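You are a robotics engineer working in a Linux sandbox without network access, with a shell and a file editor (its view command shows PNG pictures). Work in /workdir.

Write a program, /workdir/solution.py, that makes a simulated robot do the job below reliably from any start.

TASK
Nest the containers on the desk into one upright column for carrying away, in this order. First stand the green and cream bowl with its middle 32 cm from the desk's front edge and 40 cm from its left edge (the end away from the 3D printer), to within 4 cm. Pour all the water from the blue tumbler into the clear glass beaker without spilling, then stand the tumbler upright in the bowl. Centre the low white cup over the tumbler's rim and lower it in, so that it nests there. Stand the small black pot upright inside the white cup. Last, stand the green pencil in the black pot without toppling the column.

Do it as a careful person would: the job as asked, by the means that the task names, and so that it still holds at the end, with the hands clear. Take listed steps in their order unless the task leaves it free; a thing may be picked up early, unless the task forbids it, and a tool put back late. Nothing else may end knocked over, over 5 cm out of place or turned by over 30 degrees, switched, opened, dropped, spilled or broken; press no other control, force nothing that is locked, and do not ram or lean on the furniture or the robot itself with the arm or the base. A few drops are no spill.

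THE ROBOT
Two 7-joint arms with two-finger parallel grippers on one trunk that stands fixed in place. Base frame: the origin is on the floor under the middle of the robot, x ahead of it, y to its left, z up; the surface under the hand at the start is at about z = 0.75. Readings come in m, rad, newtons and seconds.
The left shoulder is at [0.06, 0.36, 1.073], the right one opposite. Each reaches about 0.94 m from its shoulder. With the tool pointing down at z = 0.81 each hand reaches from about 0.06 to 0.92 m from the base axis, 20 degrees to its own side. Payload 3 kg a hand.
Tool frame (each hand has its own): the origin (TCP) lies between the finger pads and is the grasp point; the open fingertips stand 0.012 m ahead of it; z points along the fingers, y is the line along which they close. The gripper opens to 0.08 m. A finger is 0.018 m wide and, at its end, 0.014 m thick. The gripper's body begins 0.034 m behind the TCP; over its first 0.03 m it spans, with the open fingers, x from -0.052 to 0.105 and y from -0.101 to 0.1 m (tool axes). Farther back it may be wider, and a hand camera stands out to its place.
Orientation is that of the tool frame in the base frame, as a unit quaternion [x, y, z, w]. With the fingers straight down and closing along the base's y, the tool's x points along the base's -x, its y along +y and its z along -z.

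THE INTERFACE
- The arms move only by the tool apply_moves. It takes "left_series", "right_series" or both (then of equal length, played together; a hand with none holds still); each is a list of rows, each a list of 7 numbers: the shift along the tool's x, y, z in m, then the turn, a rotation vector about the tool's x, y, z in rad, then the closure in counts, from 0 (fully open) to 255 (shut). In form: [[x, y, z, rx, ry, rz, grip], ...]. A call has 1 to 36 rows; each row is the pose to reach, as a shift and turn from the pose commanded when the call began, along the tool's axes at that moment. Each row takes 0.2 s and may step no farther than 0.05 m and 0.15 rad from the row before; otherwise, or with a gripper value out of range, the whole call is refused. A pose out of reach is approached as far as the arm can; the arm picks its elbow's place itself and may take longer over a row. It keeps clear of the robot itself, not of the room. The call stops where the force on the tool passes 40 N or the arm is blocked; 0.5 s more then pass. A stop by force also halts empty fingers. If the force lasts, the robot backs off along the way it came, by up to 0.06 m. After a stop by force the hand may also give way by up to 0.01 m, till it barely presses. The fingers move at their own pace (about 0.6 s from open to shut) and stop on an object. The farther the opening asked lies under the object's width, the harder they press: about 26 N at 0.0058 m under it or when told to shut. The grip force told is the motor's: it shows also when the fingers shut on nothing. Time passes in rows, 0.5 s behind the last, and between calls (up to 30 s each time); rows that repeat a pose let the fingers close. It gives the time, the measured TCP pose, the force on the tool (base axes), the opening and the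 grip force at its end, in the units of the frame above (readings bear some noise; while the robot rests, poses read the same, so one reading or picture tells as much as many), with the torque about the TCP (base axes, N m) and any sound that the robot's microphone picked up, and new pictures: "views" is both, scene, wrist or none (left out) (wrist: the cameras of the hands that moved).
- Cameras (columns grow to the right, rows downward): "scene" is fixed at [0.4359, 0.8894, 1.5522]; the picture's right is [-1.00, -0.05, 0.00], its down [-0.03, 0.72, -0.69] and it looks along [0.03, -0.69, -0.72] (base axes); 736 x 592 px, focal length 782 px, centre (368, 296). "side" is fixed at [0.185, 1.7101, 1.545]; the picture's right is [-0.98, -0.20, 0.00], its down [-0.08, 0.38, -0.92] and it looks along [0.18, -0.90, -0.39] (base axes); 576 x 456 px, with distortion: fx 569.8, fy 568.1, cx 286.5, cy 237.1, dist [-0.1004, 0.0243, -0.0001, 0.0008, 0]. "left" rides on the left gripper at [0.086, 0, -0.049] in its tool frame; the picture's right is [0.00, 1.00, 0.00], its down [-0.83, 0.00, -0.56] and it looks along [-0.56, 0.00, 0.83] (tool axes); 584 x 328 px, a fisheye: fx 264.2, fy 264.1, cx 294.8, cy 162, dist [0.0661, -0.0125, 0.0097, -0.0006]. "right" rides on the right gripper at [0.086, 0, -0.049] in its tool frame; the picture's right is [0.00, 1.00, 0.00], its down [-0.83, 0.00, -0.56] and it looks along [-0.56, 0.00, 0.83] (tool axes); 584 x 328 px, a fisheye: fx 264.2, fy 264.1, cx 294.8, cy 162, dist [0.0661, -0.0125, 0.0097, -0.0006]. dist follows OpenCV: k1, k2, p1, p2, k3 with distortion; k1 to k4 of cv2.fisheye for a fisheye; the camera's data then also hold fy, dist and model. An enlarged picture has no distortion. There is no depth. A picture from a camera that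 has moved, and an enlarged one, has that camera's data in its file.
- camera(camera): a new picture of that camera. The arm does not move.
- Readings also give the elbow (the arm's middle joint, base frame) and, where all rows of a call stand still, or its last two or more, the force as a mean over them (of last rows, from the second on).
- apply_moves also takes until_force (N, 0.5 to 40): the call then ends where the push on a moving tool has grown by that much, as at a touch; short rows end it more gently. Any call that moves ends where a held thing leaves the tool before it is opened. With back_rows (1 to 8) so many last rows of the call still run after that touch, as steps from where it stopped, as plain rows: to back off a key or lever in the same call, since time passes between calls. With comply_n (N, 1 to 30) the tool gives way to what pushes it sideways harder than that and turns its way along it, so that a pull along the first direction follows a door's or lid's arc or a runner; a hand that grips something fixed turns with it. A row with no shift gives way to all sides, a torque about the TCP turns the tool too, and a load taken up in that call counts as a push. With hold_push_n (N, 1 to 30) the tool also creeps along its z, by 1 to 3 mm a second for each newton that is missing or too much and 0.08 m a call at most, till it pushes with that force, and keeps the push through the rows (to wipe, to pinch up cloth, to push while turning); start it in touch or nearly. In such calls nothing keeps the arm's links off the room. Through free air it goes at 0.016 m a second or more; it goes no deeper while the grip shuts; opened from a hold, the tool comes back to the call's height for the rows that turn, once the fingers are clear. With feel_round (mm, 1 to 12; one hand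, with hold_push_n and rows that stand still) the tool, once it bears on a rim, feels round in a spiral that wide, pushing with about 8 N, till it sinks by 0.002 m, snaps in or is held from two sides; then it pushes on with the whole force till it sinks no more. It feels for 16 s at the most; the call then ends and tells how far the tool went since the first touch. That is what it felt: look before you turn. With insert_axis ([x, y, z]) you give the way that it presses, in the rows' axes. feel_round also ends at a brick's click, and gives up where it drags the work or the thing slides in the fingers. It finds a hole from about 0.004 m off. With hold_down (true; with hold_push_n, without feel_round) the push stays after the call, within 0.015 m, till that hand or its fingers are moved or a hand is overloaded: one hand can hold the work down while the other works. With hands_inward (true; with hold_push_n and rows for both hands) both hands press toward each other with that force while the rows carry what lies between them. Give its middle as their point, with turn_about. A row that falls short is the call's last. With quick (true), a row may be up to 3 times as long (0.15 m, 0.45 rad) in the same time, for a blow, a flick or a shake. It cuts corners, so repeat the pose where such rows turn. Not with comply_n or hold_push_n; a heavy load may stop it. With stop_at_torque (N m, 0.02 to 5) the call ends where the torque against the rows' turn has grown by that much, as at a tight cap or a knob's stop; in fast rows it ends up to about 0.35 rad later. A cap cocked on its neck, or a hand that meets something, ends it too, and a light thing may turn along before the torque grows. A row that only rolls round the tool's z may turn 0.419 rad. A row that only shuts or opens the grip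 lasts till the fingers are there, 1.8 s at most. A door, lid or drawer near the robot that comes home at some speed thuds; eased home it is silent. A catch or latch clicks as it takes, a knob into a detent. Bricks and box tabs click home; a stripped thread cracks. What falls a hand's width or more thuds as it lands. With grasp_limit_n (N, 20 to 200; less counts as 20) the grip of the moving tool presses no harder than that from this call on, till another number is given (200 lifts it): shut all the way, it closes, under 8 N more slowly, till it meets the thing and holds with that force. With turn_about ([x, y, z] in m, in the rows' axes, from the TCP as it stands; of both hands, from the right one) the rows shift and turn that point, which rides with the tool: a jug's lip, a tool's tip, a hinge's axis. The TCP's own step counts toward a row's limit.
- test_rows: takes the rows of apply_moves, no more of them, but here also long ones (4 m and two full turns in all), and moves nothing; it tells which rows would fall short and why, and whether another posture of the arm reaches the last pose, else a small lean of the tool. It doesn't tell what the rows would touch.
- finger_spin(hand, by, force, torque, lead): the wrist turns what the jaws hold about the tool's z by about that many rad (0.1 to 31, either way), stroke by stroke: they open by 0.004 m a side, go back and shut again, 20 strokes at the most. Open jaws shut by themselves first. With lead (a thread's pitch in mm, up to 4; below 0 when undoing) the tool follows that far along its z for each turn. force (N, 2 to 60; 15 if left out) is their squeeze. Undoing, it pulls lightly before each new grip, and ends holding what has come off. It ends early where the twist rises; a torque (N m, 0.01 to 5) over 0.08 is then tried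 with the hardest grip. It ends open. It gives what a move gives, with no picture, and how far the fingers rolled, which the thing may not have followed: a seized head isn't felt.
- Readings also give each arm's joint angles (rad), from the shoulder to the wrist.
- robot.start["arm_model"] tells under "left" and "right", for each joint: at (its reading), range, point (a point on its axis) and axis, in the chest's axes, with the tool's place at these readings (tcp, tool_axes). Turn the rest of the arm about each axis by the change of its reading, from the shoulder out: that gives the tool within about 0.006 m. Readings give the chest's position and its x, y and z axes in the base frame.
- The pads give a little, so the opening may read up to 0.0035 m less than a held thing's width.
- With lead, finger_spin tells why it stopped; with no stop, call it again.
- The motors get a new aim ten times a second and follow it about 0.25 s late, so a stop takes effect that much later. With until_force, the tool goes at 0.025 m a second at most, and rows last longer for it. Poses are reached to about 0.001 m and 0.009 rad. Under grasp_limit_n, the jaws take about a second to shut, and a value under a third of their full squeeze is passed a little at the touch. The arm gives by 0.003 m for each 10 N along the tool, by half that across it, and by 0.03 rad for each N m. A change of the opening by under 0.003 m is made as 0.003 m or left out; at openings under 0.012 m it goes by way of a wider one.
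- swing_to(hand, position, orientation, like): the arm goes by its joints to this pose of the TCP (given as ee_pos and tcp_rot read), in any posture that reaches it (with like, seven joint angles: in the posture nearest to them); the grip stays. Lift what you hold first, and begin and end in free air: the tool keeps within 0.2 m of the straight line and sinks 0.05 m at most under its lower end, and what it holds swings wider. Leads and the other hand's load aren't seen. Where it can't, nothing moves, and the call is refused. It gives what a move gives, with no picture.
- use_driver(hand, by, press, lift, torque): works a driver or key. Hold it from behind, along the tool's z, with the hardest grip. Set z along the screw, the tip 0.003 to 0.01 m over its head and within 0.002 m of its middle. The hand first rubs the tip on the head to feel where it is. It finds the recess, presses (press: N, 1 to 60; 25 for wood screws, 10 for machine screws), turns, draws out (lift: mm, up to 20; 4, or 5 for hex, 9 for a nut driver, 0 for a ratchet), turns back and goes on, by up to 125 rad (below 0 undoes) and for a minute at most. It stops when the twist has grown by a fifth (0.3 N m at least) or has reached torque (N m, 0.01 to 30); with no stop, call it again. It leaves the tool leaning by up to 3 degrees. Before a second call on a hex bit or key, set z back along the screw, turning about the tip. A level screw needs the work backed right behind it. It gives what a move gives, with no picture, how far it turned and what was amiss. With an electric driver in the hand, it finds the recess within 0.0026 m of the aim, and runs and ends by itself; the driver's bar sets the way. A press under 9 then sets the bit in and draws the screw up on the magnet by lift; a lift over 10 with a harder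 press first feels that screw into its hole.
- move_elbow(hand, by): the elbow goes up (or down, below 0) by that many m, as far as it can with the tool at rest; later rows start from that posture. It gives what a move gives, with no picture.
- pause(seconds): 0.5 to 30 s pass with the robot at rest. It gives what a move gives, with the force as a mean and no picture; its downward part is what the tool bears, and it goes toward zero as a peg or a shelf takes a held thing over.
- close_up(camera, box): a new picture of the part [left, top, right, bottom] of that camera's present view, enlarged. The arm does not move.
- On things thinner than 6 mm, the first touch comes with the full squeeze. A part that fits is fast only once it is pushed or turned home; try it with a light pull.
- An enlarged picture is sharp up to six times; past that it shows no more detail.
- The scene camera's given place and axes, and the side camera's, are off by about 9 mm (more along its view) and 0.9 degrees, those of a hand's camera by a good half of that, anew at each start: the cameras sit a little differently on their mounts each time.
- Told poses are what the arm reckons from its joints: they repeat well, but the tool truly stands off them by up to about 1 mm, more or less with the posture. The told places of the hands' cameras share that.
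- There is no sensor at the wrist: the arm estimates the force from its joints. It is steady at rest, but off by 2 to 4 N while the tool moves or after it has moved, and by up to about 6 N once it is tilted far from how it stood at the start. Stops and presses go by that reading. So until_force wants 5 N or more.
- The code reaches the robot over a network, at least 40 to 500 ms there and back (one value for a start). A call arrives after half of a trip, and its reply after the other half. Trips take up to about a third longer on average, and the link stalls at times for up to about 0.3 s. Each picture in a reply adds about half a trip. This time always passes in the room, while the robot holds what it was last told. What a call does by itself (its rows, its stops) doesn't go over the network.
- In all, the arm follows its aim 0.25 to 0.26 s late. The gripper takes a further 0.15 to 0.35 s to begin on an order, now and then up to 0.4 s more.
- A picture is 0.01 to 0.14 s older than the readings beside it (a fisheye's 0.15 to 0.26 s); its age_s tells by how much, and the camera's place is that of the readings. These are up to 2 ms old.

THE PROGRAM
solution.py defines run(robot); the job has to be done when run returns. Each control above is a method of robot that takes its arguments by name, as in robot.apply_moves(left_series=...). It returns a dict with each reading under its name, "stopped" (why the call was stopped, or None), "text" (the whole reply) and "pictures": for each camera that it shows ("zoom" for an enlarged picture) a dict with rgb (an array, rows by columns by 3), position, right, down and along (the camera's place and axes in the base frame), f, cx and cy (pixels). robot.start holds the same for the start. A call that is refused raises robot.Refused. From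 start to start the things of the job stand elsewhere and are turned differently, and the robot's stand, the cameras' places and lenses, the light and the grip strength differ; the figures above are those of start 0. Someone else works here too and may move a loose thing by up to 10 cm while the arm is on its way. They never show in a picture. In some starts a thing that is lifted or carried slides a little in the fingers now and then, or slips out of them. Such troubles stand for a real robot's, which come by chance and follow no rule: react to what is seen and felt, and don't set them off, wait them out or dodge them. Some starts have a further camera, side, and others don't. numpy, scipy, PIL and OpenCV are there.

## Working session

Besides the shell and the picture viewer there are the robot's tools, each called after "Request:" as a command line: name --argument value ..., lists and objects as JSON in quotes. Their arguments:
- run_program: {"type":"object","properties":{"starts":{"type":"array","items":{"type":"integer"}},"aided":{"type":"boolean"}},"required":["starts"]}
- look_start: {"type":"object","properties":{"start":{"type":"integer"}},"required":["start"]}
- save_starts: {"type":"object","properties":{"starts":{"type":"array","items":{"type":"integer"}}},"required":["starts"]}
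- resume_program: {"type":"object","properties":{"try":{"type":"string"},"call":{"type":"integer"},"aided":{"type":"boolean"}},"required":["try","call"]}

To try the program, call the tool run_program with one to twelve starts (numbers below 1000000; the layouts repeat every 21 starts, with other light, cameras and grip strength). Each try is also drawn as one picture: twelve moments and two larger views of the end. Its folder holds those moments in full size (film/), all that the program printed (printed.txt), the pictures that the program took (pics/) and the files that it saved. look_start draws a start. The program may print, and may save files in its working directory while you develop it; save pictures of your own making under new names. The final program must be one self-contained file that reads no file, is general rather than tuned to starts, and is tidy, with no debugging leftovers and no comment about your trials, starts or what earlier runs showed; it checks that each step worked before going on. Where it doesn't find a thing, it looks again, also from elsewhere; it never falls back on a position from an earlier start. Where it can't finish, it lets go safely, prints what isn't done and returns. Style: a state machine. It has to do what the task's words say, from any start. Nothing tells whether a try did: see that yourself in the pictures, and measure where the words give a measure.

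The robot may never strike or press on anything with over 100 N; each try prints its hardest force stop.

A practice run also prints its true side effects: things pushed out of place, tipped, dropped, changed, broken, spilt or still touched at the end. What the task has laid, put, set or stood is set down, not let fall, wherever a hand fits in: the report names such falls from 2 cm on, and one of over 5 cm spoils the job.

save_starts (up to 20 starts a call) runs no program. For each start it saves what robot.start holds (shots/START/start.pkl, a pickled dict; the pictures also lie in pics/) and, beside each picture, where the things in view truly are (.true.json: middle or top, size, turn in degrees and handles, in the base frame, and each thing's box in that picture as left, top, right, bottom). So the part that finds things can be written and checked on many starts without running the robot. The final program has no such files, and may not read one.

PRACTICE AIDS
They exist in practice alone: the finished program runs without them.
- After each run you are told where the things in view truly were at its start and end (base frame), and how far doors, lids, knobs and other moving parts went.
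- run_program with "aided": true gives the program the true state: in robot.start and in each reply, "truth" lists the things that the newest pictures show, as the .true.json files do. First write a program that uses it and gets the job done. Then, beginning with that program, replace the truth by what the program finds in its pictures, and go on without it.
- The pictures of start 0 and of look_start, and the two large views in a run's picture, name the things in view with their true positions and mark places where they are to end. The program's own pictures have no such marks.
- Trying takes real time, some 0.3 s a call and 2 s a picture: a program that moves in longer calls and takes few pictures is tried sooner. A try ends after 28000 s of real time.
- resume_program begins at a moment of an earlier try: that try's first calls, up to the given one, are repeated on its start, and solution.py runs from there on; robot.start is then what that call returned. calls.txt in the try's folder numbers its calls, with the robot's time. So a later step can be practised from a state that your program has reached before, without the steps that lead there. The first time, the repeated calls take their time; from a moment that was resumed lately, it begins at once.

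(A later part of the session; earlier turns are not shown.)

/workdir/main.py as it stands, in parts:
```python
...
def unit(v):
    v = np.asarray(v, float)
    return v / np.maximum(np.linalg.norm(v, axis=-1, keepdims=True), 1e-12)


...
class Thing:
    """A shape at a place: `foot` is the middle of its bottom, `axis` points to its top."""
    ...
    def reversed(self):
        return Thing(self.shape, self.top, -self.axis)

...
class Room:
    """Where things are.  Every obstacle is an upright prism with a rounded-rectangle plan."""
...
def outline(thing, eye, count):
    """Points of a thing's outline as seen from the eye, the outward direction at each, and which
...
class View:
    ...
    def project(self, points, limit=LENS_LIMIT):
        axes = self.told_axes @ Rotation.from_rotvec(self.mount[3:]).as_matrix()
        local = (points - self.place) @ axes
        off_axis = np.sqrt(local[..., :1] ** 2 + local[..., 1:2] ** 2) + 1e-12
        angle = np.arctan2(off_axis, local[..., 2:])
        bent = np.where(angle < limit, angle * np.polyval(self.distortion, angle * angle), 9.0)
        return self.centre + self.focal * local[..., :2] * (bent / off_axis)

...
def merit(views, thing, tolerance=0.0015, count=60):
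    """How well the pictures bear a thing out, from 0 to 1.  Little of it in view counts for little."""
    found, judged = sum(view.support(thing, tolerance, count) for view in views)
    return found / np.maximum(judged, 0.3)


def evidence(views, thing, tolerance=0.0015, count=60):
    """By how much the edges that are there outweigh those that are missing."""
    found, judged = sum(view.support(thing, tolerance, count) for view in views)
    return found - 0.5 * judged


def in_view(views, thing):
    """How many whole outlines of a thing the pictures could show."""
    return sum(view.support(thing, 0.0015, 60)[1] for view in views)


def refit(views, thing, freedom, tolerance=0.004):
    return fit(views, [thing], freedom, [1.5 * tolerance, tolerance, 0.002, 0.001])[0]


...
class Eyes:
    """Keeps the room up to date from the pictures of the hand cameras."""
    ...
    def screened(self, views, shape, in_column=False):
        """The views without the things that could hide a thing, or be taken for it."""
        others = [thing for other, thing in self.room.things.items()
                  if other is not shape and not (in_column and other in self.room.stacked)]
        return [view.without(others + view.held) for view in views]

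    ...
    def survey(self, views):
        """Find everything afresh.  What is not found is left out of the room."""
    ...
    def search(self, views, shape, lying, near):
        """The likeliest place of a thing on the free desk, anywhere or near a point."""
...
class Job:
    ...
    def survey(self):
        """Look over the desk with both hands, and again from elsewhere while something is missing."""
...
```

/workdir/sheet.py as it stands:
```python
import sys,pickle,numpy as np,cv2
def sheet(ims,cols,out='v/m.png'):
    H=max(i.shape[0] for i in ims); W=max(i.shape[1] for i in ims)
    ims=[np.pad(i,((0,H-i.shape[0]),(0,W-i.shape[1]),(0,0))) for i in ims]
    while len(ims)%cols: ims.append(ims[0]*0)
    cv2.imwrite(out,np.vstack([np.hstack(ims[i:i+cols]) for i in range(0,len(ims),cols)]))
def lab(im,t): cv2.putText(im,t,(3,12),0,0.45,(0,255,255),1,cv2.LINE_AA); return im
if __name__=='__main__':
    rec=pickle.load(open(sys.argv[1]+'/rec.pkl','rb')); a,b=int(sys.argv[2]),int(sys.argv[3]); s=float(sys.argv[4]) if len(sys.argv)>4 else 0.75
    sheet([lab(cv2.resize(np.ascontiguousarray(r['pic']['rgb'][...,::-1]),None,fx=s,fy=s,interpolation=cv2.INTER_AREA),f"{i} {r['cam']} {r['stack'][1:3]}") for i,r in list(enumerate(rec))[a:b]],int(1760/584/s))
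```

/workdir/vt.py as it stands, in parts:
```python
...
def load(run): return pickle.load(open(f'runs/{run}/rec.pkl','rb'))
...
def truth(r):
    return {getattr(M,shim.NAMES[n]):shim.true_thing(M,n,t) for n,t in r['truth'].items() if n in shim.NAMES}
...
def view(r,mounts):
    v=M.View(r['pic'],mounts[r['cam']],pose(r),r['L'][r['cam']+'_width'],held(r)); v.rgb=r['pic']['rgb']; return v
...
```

```bash
cd /workdir && python3 sm.py 014; awk '/^STAND_POT/{c++} c==1' runs/014_start22/log.txt | head -n 60 | sed 's/ q=\[[^]]*\]//; s/      eyes //' | cut -c1-175
```

```text
014_start16 bow 0.58@40/1mm tum 1.0@14/0mm bea 0.88@19/4mm cup 0.94@25/0mm pot 0.71@29/1mm pen 0.95@37/1mm The column stands. real 518 cpu 24
014_start17 bow 0.52@10/1mm tum 1.0@14/1mm bea 0.83@18/2mm cup 0.98@25/1mm pot 0.8@29/1mm pen 0.94@36/2mm The column stands. real 533 cpu 26
014_start18 cup 1.0@8/1mm bow 0.79@46/2mm tum 1.0@20/1mm bea 0.83@25/3mm pot 0.8@35/1mm pen 0.95@42/2mm The column stands. real 629 cpu 26
014_start19 bow 0.6@10/3mm tum 1.0@14/0mm bea 0.63@18/1mm cup 0.92@25/1mm pot 0.81@29/3mm pen 0.71@36/10mm The column stands. real 645 cpu 31
      MOVED pencil [27, 84, 0] tilt 30
      !! stopped in row 4 (right hand): the held thing left the tool; the commanded pose is now the measured one
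      setback: the right arm stopped: stopped in row 4 (right hand): the held thing left the tool; the commanded pose is now the measured one
014_start20 bow 0.51@40/4mm tum 1.0@14/1mm bea 0.72@18/2mm cup 0.81@25/2mm pot 0.64@29/1mm pen 0.99@35/2mm The column stands. real 504 cpu 26
014_start22 cup 0.69@10/1mm bow 0.72@16/2mm tum 1.0@20/1mm bea 0.82@24/4mm pot 0.79@35/1mm Not done: the pot is not in th real 1517 cpu 62
      !! stopped in row 8 (right hand): the held thing left the tool; the commanded pose is now the measured one
      setback: the right arm stopped: stopped in row 8 (right hand): the held thing left the tool; the commanded pose is now the measured one
      setback: no arm has a clear grip on the pot
      setback: no arm has a clear grip on the pot
      setback: no arm has a clear grip on the pot
      setback: no arm has a clear grip on the pot
      setback: no arm has a clear grip on the pot
      setback: no arm has a clear grip on the pot
      setback: no arm has a clear grip on the pot
      setback: no arm has a clear grip on the pot
      setback: no arm has a clear grip on the pot
      setback: no arm has a clear grip on the pot
      setback: no arm has a clear grip on the pot
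      setback: no arm has a clear grip on the pot
      Not done: the pot is not in the column; the pencil is not in the column.
014_start24 cup 1.0@8/1mm bow 0.74@16/2mm tum 0.81@20/1mm bea 0.91@25/2mm pot 0.88@35/2mm pen 0.94@42/1mm The column stands. real 580 cpu 28
      slide 4.4
014_start25 bow 0.57@52/2mm tum 1.0@14/1mm bea 0.77@19/4mm cup 1.0@23/0mm pot 0.62@29/2mm pen 0.97@48/2mm The column stands. real 687 cpu 36
      !! stopped in row 5 (left hand): the held thing left the tool; the commanded pose is now the measured one
      setback: the left arm stopped: stopped in row 5 (left hand): the held thing left the tool; the commanded pose is now the measured one
STAND_POT
    #106 t=223.1 travel<approach<take r n=8 p=[0.582, 0.132, 0.907] w=0.0619 ypr=[-30.0, -0.0, 0.0]
pic35 pot m=0.79 iv=1.00 | bow [1,0,-1] tum [1,0,-1] bea [2,1,0] cup [0,0,-6] pot [0,1,0] pen [1,1,0] spr [2,-2,0]
    #108 t=225.1 approach<take<stack r n=6 p=[0.583, 0.134, 0.844] w=0.0619 ypr=[-30.0, -0.0, -0.0]
pic36 pot m=0.87 iv=1.00 | bow [1,0,-1] tum [1,0,-1] bea [2,1,0] cup [0,0,-6] pot [0,1,0] pen [1,1,0] spr [2,-2,0]
    #110 t=226.5 take<stack r n=3 p=[0.583, 0.133, 0.84] w=0.0619 ypr=[-30.0, -0.0, -0.0]
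    #111 t=228.8 take<stack r n=7 p=[0.582, 0.133, 0.806] w=0.0619 ypr=[-30.0, -0.0, -0.0]
pic37 pot m=0.95 iv=0.73 | bow [1,0,-1] tum [1,0,-1] bea [2,1,0] cup [0,0,-6] pot [1,1,0] pen [1,1,0] spr [2,-2,0]
    #113 t=231.1 set_opening<take<stack r n=3 p=[0.582, 0.133, 0.806] w=0.0353 ypr=[-30.0, 0.0, -0.0]
    #114 t=232.7 take<stack r n=5 p=[0.582, 0.133, 0.826] w=0.0353 ypr=[-30.0, 1.0, 0.0] heldErr=[1.0, 0.0, -0.0] tilt=0
      slide 0.0
    #116 t=235.1 travel<put<stack r n=13 p=[0.632, 0.064, 0.911] w=0.0 ypr=[-30.0, 1.0, 0.0] heldErr=[-9.0, 72.0, 115.0] tilt=90
      !! stopped in row 8 (right hand): the held thing left the tool; the commanded pose is now the measured one
  setback: the right arm stopped: stopped in row 8 (right hand): the held thing left the tool; the commanded pose is now the measured one
RECOVER
    #117 t=236.7 let_go<recover r n=0 p=[0.632, 0.065, 0.911] w=0.0 ypr=[-30.0, 0.0, 0.0] heldErr=[-13.0, 70.0, 116.0] tilt=93
    #118 t=238.5 let_go<recover r n=6 p=[0.632, 0.065, 0.971] w=0.0 ypr=[-30.0, 1.0, 0.0]
SURVEY
    #119 t=241.5 travel<rise<park r n=11 p=[0.42, -0.1, 1.08] w=0.0 ypr=[-30.0, 1.0, 0.0]
    #120 t=246.1 park<clear_for<survey r n=20 p=[0.239, -0.62, 1.169] w=0.0 ypr=[0.0, -0.0, -0.0]
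    #121 t=248.9 rise<survey l n=11 p=[0.33, 0.36, 1.17] w=0.0801 ypr=[29.0, -0.0, -0.0]
    #122 t=251.5 survey l n=10 p=[0.509, 0.179, 1.11] w=0.0801 ypr=[0.0, 0.0, 0.0]
    #124 t=253.5 survey l n=6 p=[0.6, 0.2, 1.101] w=0.0801 ypr=[-0.0, -20.0, 0.0]
    #126 t=257.4 survey l n=16 p=[0.6, 0.18, 1.099] w=0.0801 ypr=[-0.0, -0.0, 0.0]
    #128 t=261.2 survey l n=15 p=[0.559, 0.14, 1.1] w=0.0801 ypr=[-90.0, -20.0, -0.0]
    #130 t=268.9 park<clear_for<survey l n=35 p=[0.239, 0.62, 1.17] w=0.0801 ypr=[-175.0, -14.0, 0.0]
    #131 t=272.9 rise<survey r n=17 p=[0.329, -0.12, 1.171] w=0.0 ypr=[-29.0, 0.0, -0.0]
    #132 t=275.3 survey r n=9 p=[0.509, -0.01, 1.109] w=0.0801 ypr=[-0.0, 0.0, -0.0]
    #134 t=277.3 survey r n=6 p=[0.6, -0.03, 1.1] w=0.0801 ypr=[0.0, -20.0, 0.0]
    #136 t=281.2 survey r n=16 p=[0.6, -0.01, 1.1] w=0.0801 ypr=[-0.0, 0.0, -0.0]
    #138 t=284.9 survey r n=15 p=[0.56, 0.03, 1.1] w=0.0801 ypr=[90.0, -20.0, -0.0]
      in column? tumbler True
      in column? cup True
      in column? pot False
survey bow [1,1,-1] tum [0,0,-1] bea [3,1,0] cup [-1,0,-6] pot [217,209,11] pen [1,0,0] spr [2,-1,0]
      corner [0.349 0.403 0.75 ] [-0.001  0.003  0.   ] stacked ['bowl', 'tumbler', 'cup']
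```

```bash
cd /workdir && for s in 19 25; do grep -B9 -A5 -m1 'held thing left' runs/014_start$s/log.txt | sed 's/ q=\[[^]]*\]//; s/      eyes //' | cut -c1-175; grep 'eyes survey' runs/014_start$s/log.txt; echo; done; grep 'eyes survey' runs/014_start22/log.txt | grep -o 'pot [^ ]*' | tr '\n' ' '; python3 sheet.py runs/014_start22 39 47 1.0
```

```text
    #117 t=270.7 approach<take<stack r n=6 p=[0.646, -0.163, 0.804] w=0.0336 ypr=[-108.0, -25.0, 0.0]
pic38 pencil m=0.82 iv=1.00 | bow [-1,-1,-1] tum [-1,-1,-1] bea [1,-1,0] cup [-1,0,1] pot [-2,0,0] pen [-2,-8,0] spr [2,-3,0]
    #119 t=272.2 take<stack r n=3 p=[0.647, -0.163, 0.798] w=0.0336 ypr=[-108.0, -25.0, -0.0]
    #120 t=274.5 take<stack r n=7 p=[0.648, -0.162, 0.766] w=0.0336 ypr=[-108.0, -25.0, 0.0]
pic39 pencil m=0.94 iv=0.81 | bow [-1,-1,-1] tum [-1,-1,-1] bea [1,-1,0] cup [-1,0,1] pot [-2,0,0] pen [-2,-6,0] spr [2,-3,0]
    #122 t=276.5 set_opening<take<stack r n=3 p=[0.648, -0.162, 0.766] w=0.0063 ypr=[-108.0, -25.0, 0.0]
    #123 t=278.1 take<stack r n=5 p=[0.647, -0.162, 0.786] w=0.0063 ypr=[-108.0, -25.0, -0.0] heldErr=[6.0, -0.0, 2.0] tilt=20
      slide 0.0
    #125 t=280.2 travel<put<stack r n=25 p=[0.606, -0.13, 0.797] w=0.0 ypr=[-108.0, -25.0, -0.0] heldErr=[-21.0, 19.0, 23.0] tilt=90
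      !! stopped in row 4 (right hand): the held thing left the tool; the commanded pose is now the measured one
  setback: the right arm stopped: stopped in row 4 (right hand): the held thing left the tool; the commanded pose is now the measured one
RECOVER
    #126 t=281.8 let_go<recover r n=0 p=[0.606, -0.13, 0.797] w=0.0 ypr=[-96.0, -20.0, -0.0] heldErr=[-21.0, 19.0, 23.0] tilt=90
    #127 t=283.7 let_go<recover r n=6 p=[0.606, -0.13, 0.857] w=0.0 ypr=[-96.0, -20.0, -0.0]
SURVEY
      eyes survey bow [0,0,-1] tum [0,0,-1] bea [0,1,0] cup [0,0,-1] pot [1,2,0] pen [0,0,0] spr [2,-3,0]
      eyes survey bow [-1,0,-1] tum [-1,0,-1] bea [0,0,0] cup [-1,1,1] pot [-2,1,0] pen [1,2,0] spr [1,-2,0]

    #93 t=251.6 approach<take<stack l n=6 p=[0.443, -0.11, 0.845] w=0.062 ypr=[15.0, 0.0, -0.0]
pic30 pot m=0.78 iv=1.00 | bow [0,0,-1] tum [-1,0,-1] bea [0,2,0] cup [-1,0,-8] pot [-1,-1,0] pen [0,0,0] spr [1,-2,0]
    #95 t=253.6 take<stack l n=3 p=[0.441, -0.111, 0.839] w=0.062 ypr=[15.0, 0.0, -0.0]
    #96 t=256.1 take<stack l n=7 p=[0.441, -0.111, 0.807] w=0.062 ypr=[15.0, 0.0, -0.0]
pic31 pot m=0.87 iv=0.78 | bow [0,0,-1] tum [-1,0,-1] bea [0,2,0] cup [-1,0,-8] pot [-1,-1,0] pen [0,0,0] spr [1,-2,0]
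    #98 t=258.5 set_opening<take<stack l n=3 p=[0.442, -0.112, 0.807] w=0.0325 ypr=[15.0, 0.0, -0.0]
    #99 t=260.4 take<stack l n=5 p=[0.442, -0.111, 0.827] w=0.0325 ypr=[15.0, 0.0, 0.0] heldErr=[-3.0, 1.0, 1.0] tilt=0
      slide 0.0
    #101 t=263.0 travel<put<stack l n=17 p=[0.517, -0.075, 0.827] w=0.0226 ypr=[15.0, 0.0, 0.0] heldErr=[38.0, -5.0, 20.0] tilt=0
      !! stopped in row 5 (left hand): the held thing left the tool; the commanded pose is now the measured one
  setback: the left arm stopped: stopped in row 5 (left hand): the held thing left the tool; the commanded pose is now the measured one
RECOVER
    #102 t=264.9 let_go<recover l n=0 p=[0.517, -0.075, 0.827] w=0.0 ypr=[15.0, -0.0, 0.0] heldErr=[38.0, -5.0, 19.0] tilt=0
    #103 t=266.9 let_go<recover l n=6 p=[0.516, -0.075, 0.887] w=0.0 ypr=[15.0, -0.0, 0.0]
SURVEY
      eyes survey bow [0,0,-1] tum [1,1,-1] bea [-1,2,0] cup [0,0,-1] pot [1,2,0] pen [0,0,0] spr [1,-2,0]
      eyes survey bow [-1,1,-1] tum [-1,1,-1] bea [-2,2,0] cup [-1,1,-8] pot [1,2,0] pen [0,0,0] spr [1,-2,0]

pot [0,1,0] pot [217,209,11] pot [221,206,11] pot [219,205,11] pot [217,209,11] pot [217,205,11] pot [218,205,11] pot [218,209,11] pot [265,218,11] pot [260,212,11] pot [224,211,0] pot [225,208,0] pot [226,208,0] 
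```

View /workdir/v/m.png

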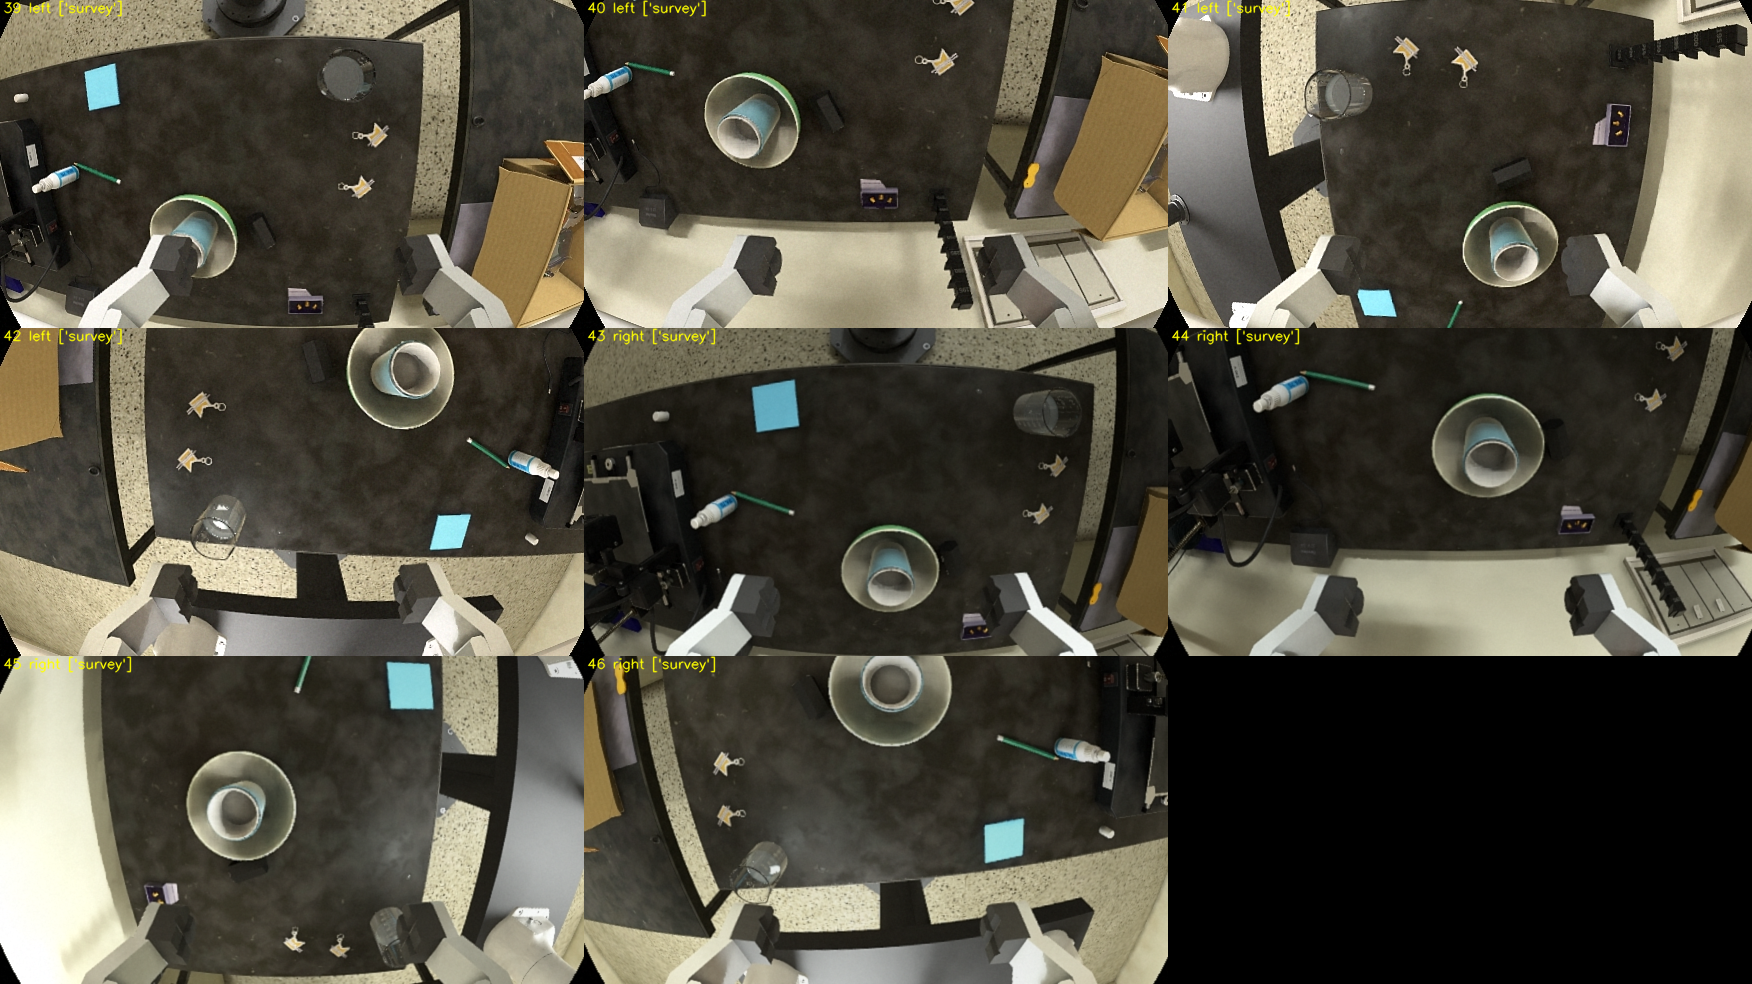

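```bash
cd /workdir && cat >> vt.py <<'E'
def setup(run):
    rec=load(run); room=M.Room(); E=M.Eyes(None,room); E.survey([view(r,E.mounts) for r in rec[:8]]); return rec,room,E
def crop(v,things,c,half=.07,n=280,g=.5):
    u=v.project(c[None])[0]
    if not(0<u[0]<584 and 0<u[1]<328): return np.zeros((n,n,3),np.uint8)
    s=n/(2*half*264/np.linalg.norm(c-v.place)); A=np.float32([[s,0,n/2-s*u[0]],[0,s,n/2-s*u[1]]])
    im=(255*np.clip(v.rgb[...,::-1]/160,0,1)**g).astype(np.uint8); m=np.isnan(v.logs[...,0]); im[m]=im[m]//2+np.uint8([60,0,60])
    im=cv2.warpAffine(im,A,(n,n),flags=cv2.INTER_CUBIC)
    for t in things:
        p,_,sh=M.outline(t,v.place,40)
        for w in v.project(p[sh]): cv2.circle(im,tuple((((w-u)*s+n/2)*16).astype(int)),14,(0,0,255),-1,cv2.LINE_AA,4)
    return im
E
cat > t20.py <<'E'
from vt import *
rec,room,E=setup('014_start22'); ims=[]
print(rec[46]['truth']['printed pot'])
for k in (39,47,55):
    vs=[view(r,E.mounts) for r in rec[k:k+8]]; T=truth(rec[k+7])
    room.things={s:t for s,t in T.items() if s is not M.POT}; sc=E.screened(vs,M.POT)
    ax=M.unit(np.array([.68-.656,.117-.108,0])); t=M.Thing(M.POT,np.array([.68,.117,.768])-.029*ax,ax)
    f=M.refit(sc,t,M.LYING); r=M.refit(sc,t.reversed(),M.LYING)
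    st=E.search(sc,M.POT,False,None); ly=E.search(sc,M.POT,True,None)
    for n,x in(('true',t),('fit',f),('rev',r),('stand',st),('lie',ly)): print(k,n,x.middle,x.axis,round(M.merit(sc,x),2),round(M.evidence(sc,x),2),round(M.in_view(sc,x),1))
    if k<50: ims+=[crop(v,[t] if k==47 else [],t.middle) for v in sc]
sheet(ims,4)
E
python3 t20.py
```

```text
{'name': 'printed pot', 'centre': [0.68, 0.117, 0.768], 'size': [0.038, 0.038, 0.058], 'yaw': 112.0, 'tilt': 93, 'foot_top_z': [0.747, 0.788]}
39 true [0.68  0.117 0.768] [0.9363 0.3511 0.    ] 0.54 0.31 7.0
39 fit [0.6798 0.1182 0.768 ] [0.9267 0.3758 0.    ] 0.54 0.29 7.1
39 rev [0.6804 0.1178 0.768 ] [-0.9291 -0.3697  0.    ] 0.58 0.57 7.1
39 stand [0.8967 0.3259 0.779 ] [0. 0. 1.] 0.63 0.48 3.6
39 lie [0.6712 0.1006 0.768 ] [-0.3818  0.9243  0.    ] 0.61 0.57 5.4
47 true [0.68  0.117 0.768] [0.9363 0.3511 0.    ] 0.56 0.33 5.8
47 fit [0.6796 0.1181 0.768 ] [0.9123 0.4096 0.    ] 0.56 0.36 5.8
47 rev [0.6807 0.1173 0.768 ] [-0.9293 -0.3693  0.    ] 0.64 0.83 6.1
47 stand [0.94   0.3328 0.779 ] [0. 0. 1.] 0.78 0.57 2.0
47 lie [0.6685 0.0992 0.768 ] [-0.3509  0.9364  0.    ] 0.67 0.8 4.7
55 true [0.68  0.117 0.768] [0.9363 0.3511 0.    ] 0.59 0.51 5.9
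55 fit [0.6792 0.1183 0.768 ] [0.9206 0.3904 0.    ] 0.6 0.63 6.0
55 rev [0.6803 0.1174 0.768 ] [-0.9322 -0.362   0.    ] 0.62 0.72 6.2
55 stand [0.8951 0.3215 0.779 ] [0. 0. 1.] 0.63 0.42 3.2
55 lie [0.6696 0.0928 0.768 ] [ 0.9559 -0.2937  0.    ] 0.54 0.17 4.3
```

View /workdir/v/m.png

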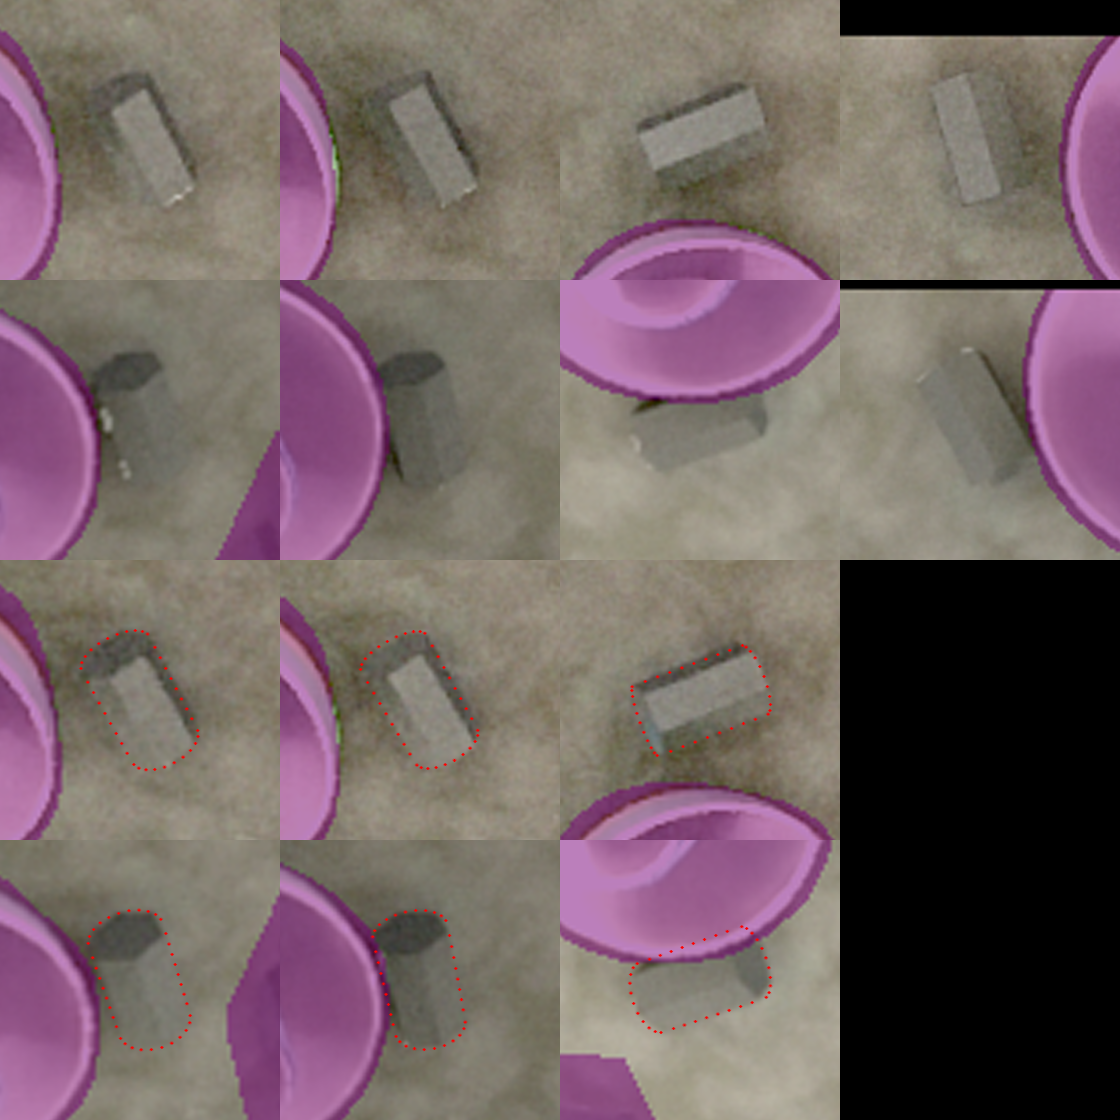

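```bash
cd /workdir && ls && wc -l src/*.py main.py && cat build.sh && cat shim.py
```

```text
__pycache__
build.sh
dbg1.py
dbg2.py
dbg3.py
dbg4.py
dbg5.py
dev.py
fitik.py
lg.sh
main.py
mont.py
ov.py
ov2.py
ovl.py
pics
ref.pkl
ref0.pkl
runs
sheet.py
shim.py
shots
sim.py
simall.sh
sm.py
solution.py
src
src_old1
start0
t1.py
t10.py
t11.py
t12.py
t13.py
t14.py
t15.py
t16.py
t17.py
t18.py
t19.py
t2.py
t20.py
t3.py
t4.py
t5.py
t6.py
t7.py
t8.py
t9.py
tab.py
tab2.py
tri.py
v
vt.py
   490 src/a_base.py
   248 src/b2_eyes.py
   194 src/b_eyes.py
   220 src/c_plan.py
   403 src/d_job.py
  1555 main.py
  3110 total
cd /workdir; cat src/a_base.py src/b_eyes.py src/b2_eyes.py src/c_plan.py src/d_job.py > main.py; python3 -m py_compile main.py
"""dev shim: records calls, logs truth, optionally replaces Eyes by the truth"""
import sys,pickle,time,shutil,numpy as np
from scipy.spatial.transform import Rotation as Rot
np.set_printoptions(precision=4,suppress=True,linewidth=200)
NAMES={'bowl':'BOWL','water tumbler':'TUMBLER','lab beaker':'BEAKER','desiccant cup':'CUP','printed pot':'POT','pencil':'PENCIL','spray bottle':'BOTTLE'}
class Rec:
    def __init__(s,robot):
        s.r=robot; s.start=robot.start; s.Refused=robot.Refused; s.truth={}; s.rec=[]; s.L=dict(robot.start); s.n=0; s.job=None; s.note(robot.start); s.seen=dict(s.truth); s.tag=''
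    def note(s,r):
        for t in r.get('truth') or []:
            s.truth[t['name']+('_top' if 'top' in t else '')]=t
    def __getattr__(s,name):
        f=getattr(s.r,name)
        def g(**k):
            r=f(**k); s.n+=1; s.note(r); s.L.update({a:b for a,b in r.items() if a not in('pictures','truth')})
            fr=sys._getframe(1); st=[]
            while fr and len(st)<12:
                if 'main' in fr.f_code.co_filename: st.append(fr.f_code.co_name)
                fr=fr.f_back
            st=[x for x in st if x not in('call','play','glide','go','run','<lambda>')]
            J=s.job
            for c,p in (r.get('pictures') or {}).items():
                s.rec.append(dict(n=s.n,cam=k.get('camera'),kind=c,pic=p,L={a:b for a,b in s.L.items() if a not in('arm_model','text','pictures','truth')},truth={a:b for a,b in s.truth.items() if a in NAMES or a=='black desk top_top'},stack=st,
                    held={a.side:(a.held.shape.name,a.held.foot,a.held.axis) for a in J.arms if a.held} if J else {},stacked=[x.name for x in J.room.stacked] if J else []))
            if name in('apply_moves','pause'):
                h='left' if 'left_series' in k else 'right'
                if name=='pause' and J: h=next((a.side for a in J.arms if a.held),'left')
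                msg=f"    #{s.n} t={s.L['clock']} {'<'.join(st[:3])} {h[0]} n={len(k.get(h+'_series',[]))} p={np.round(s.L[h+'_ee_pos'],3).tolist()} w={s.L[h+'_width']}"
                if J:
                    a=J.arms[h=='right']; msg+=f" ypr={np.degrees(a.pose[3:]).round().tolist()} q={np.round(s.L[h+'_joint angles'],1).tolist()}"
                    if a.held:
                        nm=[n for n,v in NAMES.items() if v.lower()==a.held.shape.name][0]
                        if nm in s.truth:
                            t=s.truth[nm]; R=Rot.from_quat(s.L[h+'_tcp_rot']).as_matrix()
                            msg+=f" heldErr={((R.T@(np.array(t['centre'])-s.L[h+'_ee_pos'])-a.held.middle)*1000).round().tolist()} tilt={t['tilt']}"
                print(msg)
                for l in r['text'].split('\n'):
                    if any(w in l for w in('stopped','reach','sound','heard','short','thud','clear of')): print('      !!',l[:170])
                for n in NAMES:
                    if n in s.truth:
                        c=np.array(s.truth[n]['centre']); held=J and any(a.held and a.held.shape.name==NAMES[n].lower() for a in J.arms)
                        if n in s.seen and not held and np.linalg.norm(c-s.seen[n]['centre'])>0.0025: print('      ** MOVED',n,s.seen[n]['centre'],'->',c.tolist(),'tilt',s.truth[n].get('tilt'))
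                        s.seen[n]=s.truth[n]
            return r
        return g
def true_thing(M,name,t):
    sh=getattr(M,NAMES[name]); c=np.array(t['centre'])
    if name=='pencil' and c[2]<0.76: ax=-M.heading(np.radians(t['yaw']))
    elif name=='spray bottle': return M.Thing(sh,np.array([c[0],c[1],0.75]),M.UP)
    else: ax=M.UP
    return M.Thing(sh,c-ax*sh.height/2,ax)
def report(M,rec,job,tag):
    o=[]
    for n,v in NAMES.items():
        sh=getattr(M,v); t=job.room.things.get(sh)
        if t is None: o.append(sh.name[:3]+' -')
        elif n in rec.truth: o.append(f"{sh.name[:3]} {((t.middle-true_thing(M,n,rec.truth[n]).middle)*1000).round().astype(int).tolist()}".replace(', ',','))
        else: o.append(f"{sh.name[:3]}@{t.middle.round(3).tolist()}".replace(', ',','))
    print('      eyes',tag,' '.join(o))
def spy(M,rec,job):
    def wrap(obj,name,after):
        f=getattr(obj,name)
        def g(*a,**k):
            r=f(*a,**k); after(r,*a); return r
        setattr(obj,name,g)
    E=job.eyes
    def sv(r,v):
        report(M,rec,job,'survey')
        print('      corner',job.room.corner, (job.room.corner-np.array(rec.truth['black desk top_top']['top'])-[-.3,.38,0]).round(4) if 'black desk top_top' in rec.truth else '', 'stacked',[s.name for s in job.room.stacked])
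    def rf(r,v,focus=None):
        x=''
        if focus and focus in job.room.things:
            sc=E.screened([v],focus,focus in job.room.stacked); t=job.room.things[focus]; x=f"{focus.name} m={M.merit(sc,t):.2f} iv={M.in_view(sc,t):.2f}"+(f" level={E.level}" if focus is M.TUMBLER else '')
        report(M,rec,job,'pic%d '%(len(rec.rec)-1)+x+' |')
    wrap(E,'survey',sv); wrap(E,'refresh',rf)
    wrap(E,'slide',lambda r,v: print('      slide',round(r*1000,1)))
    wrap(E,'seek_in_column',lambda r,v,s,k=None: print('      in column?',s.name,r))
def run(robot,hook=None):
    out=sys.stdout; sys.stdout=open('log.txt','w',buffering=1)
    shutil.copy('/workdir/main.py','main_used.py'); sys.path.insert(0,'/workdir'); import main as M
    rec=Rec(robot)
    t=time.time(); c=time.process_time()
    try:
        job=M.Job(rec); rec.job=job
        spy(M,rec,job)
        if hook: hook(M,job,rec)
        job.run()
        print('setbacks',job.setbacks,'stacked',len(job.room.stacked),file=out)
    except Exception:
        import traceback; traceback.print_exc(file=sys.stdout); print('EXC',file=out)
    finally:
        print('real',round(time.time()-t),'cpu',round(time.process_time()-c))
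        pickle.dump(rec.rec,open('rec.pkl','wb'))
```

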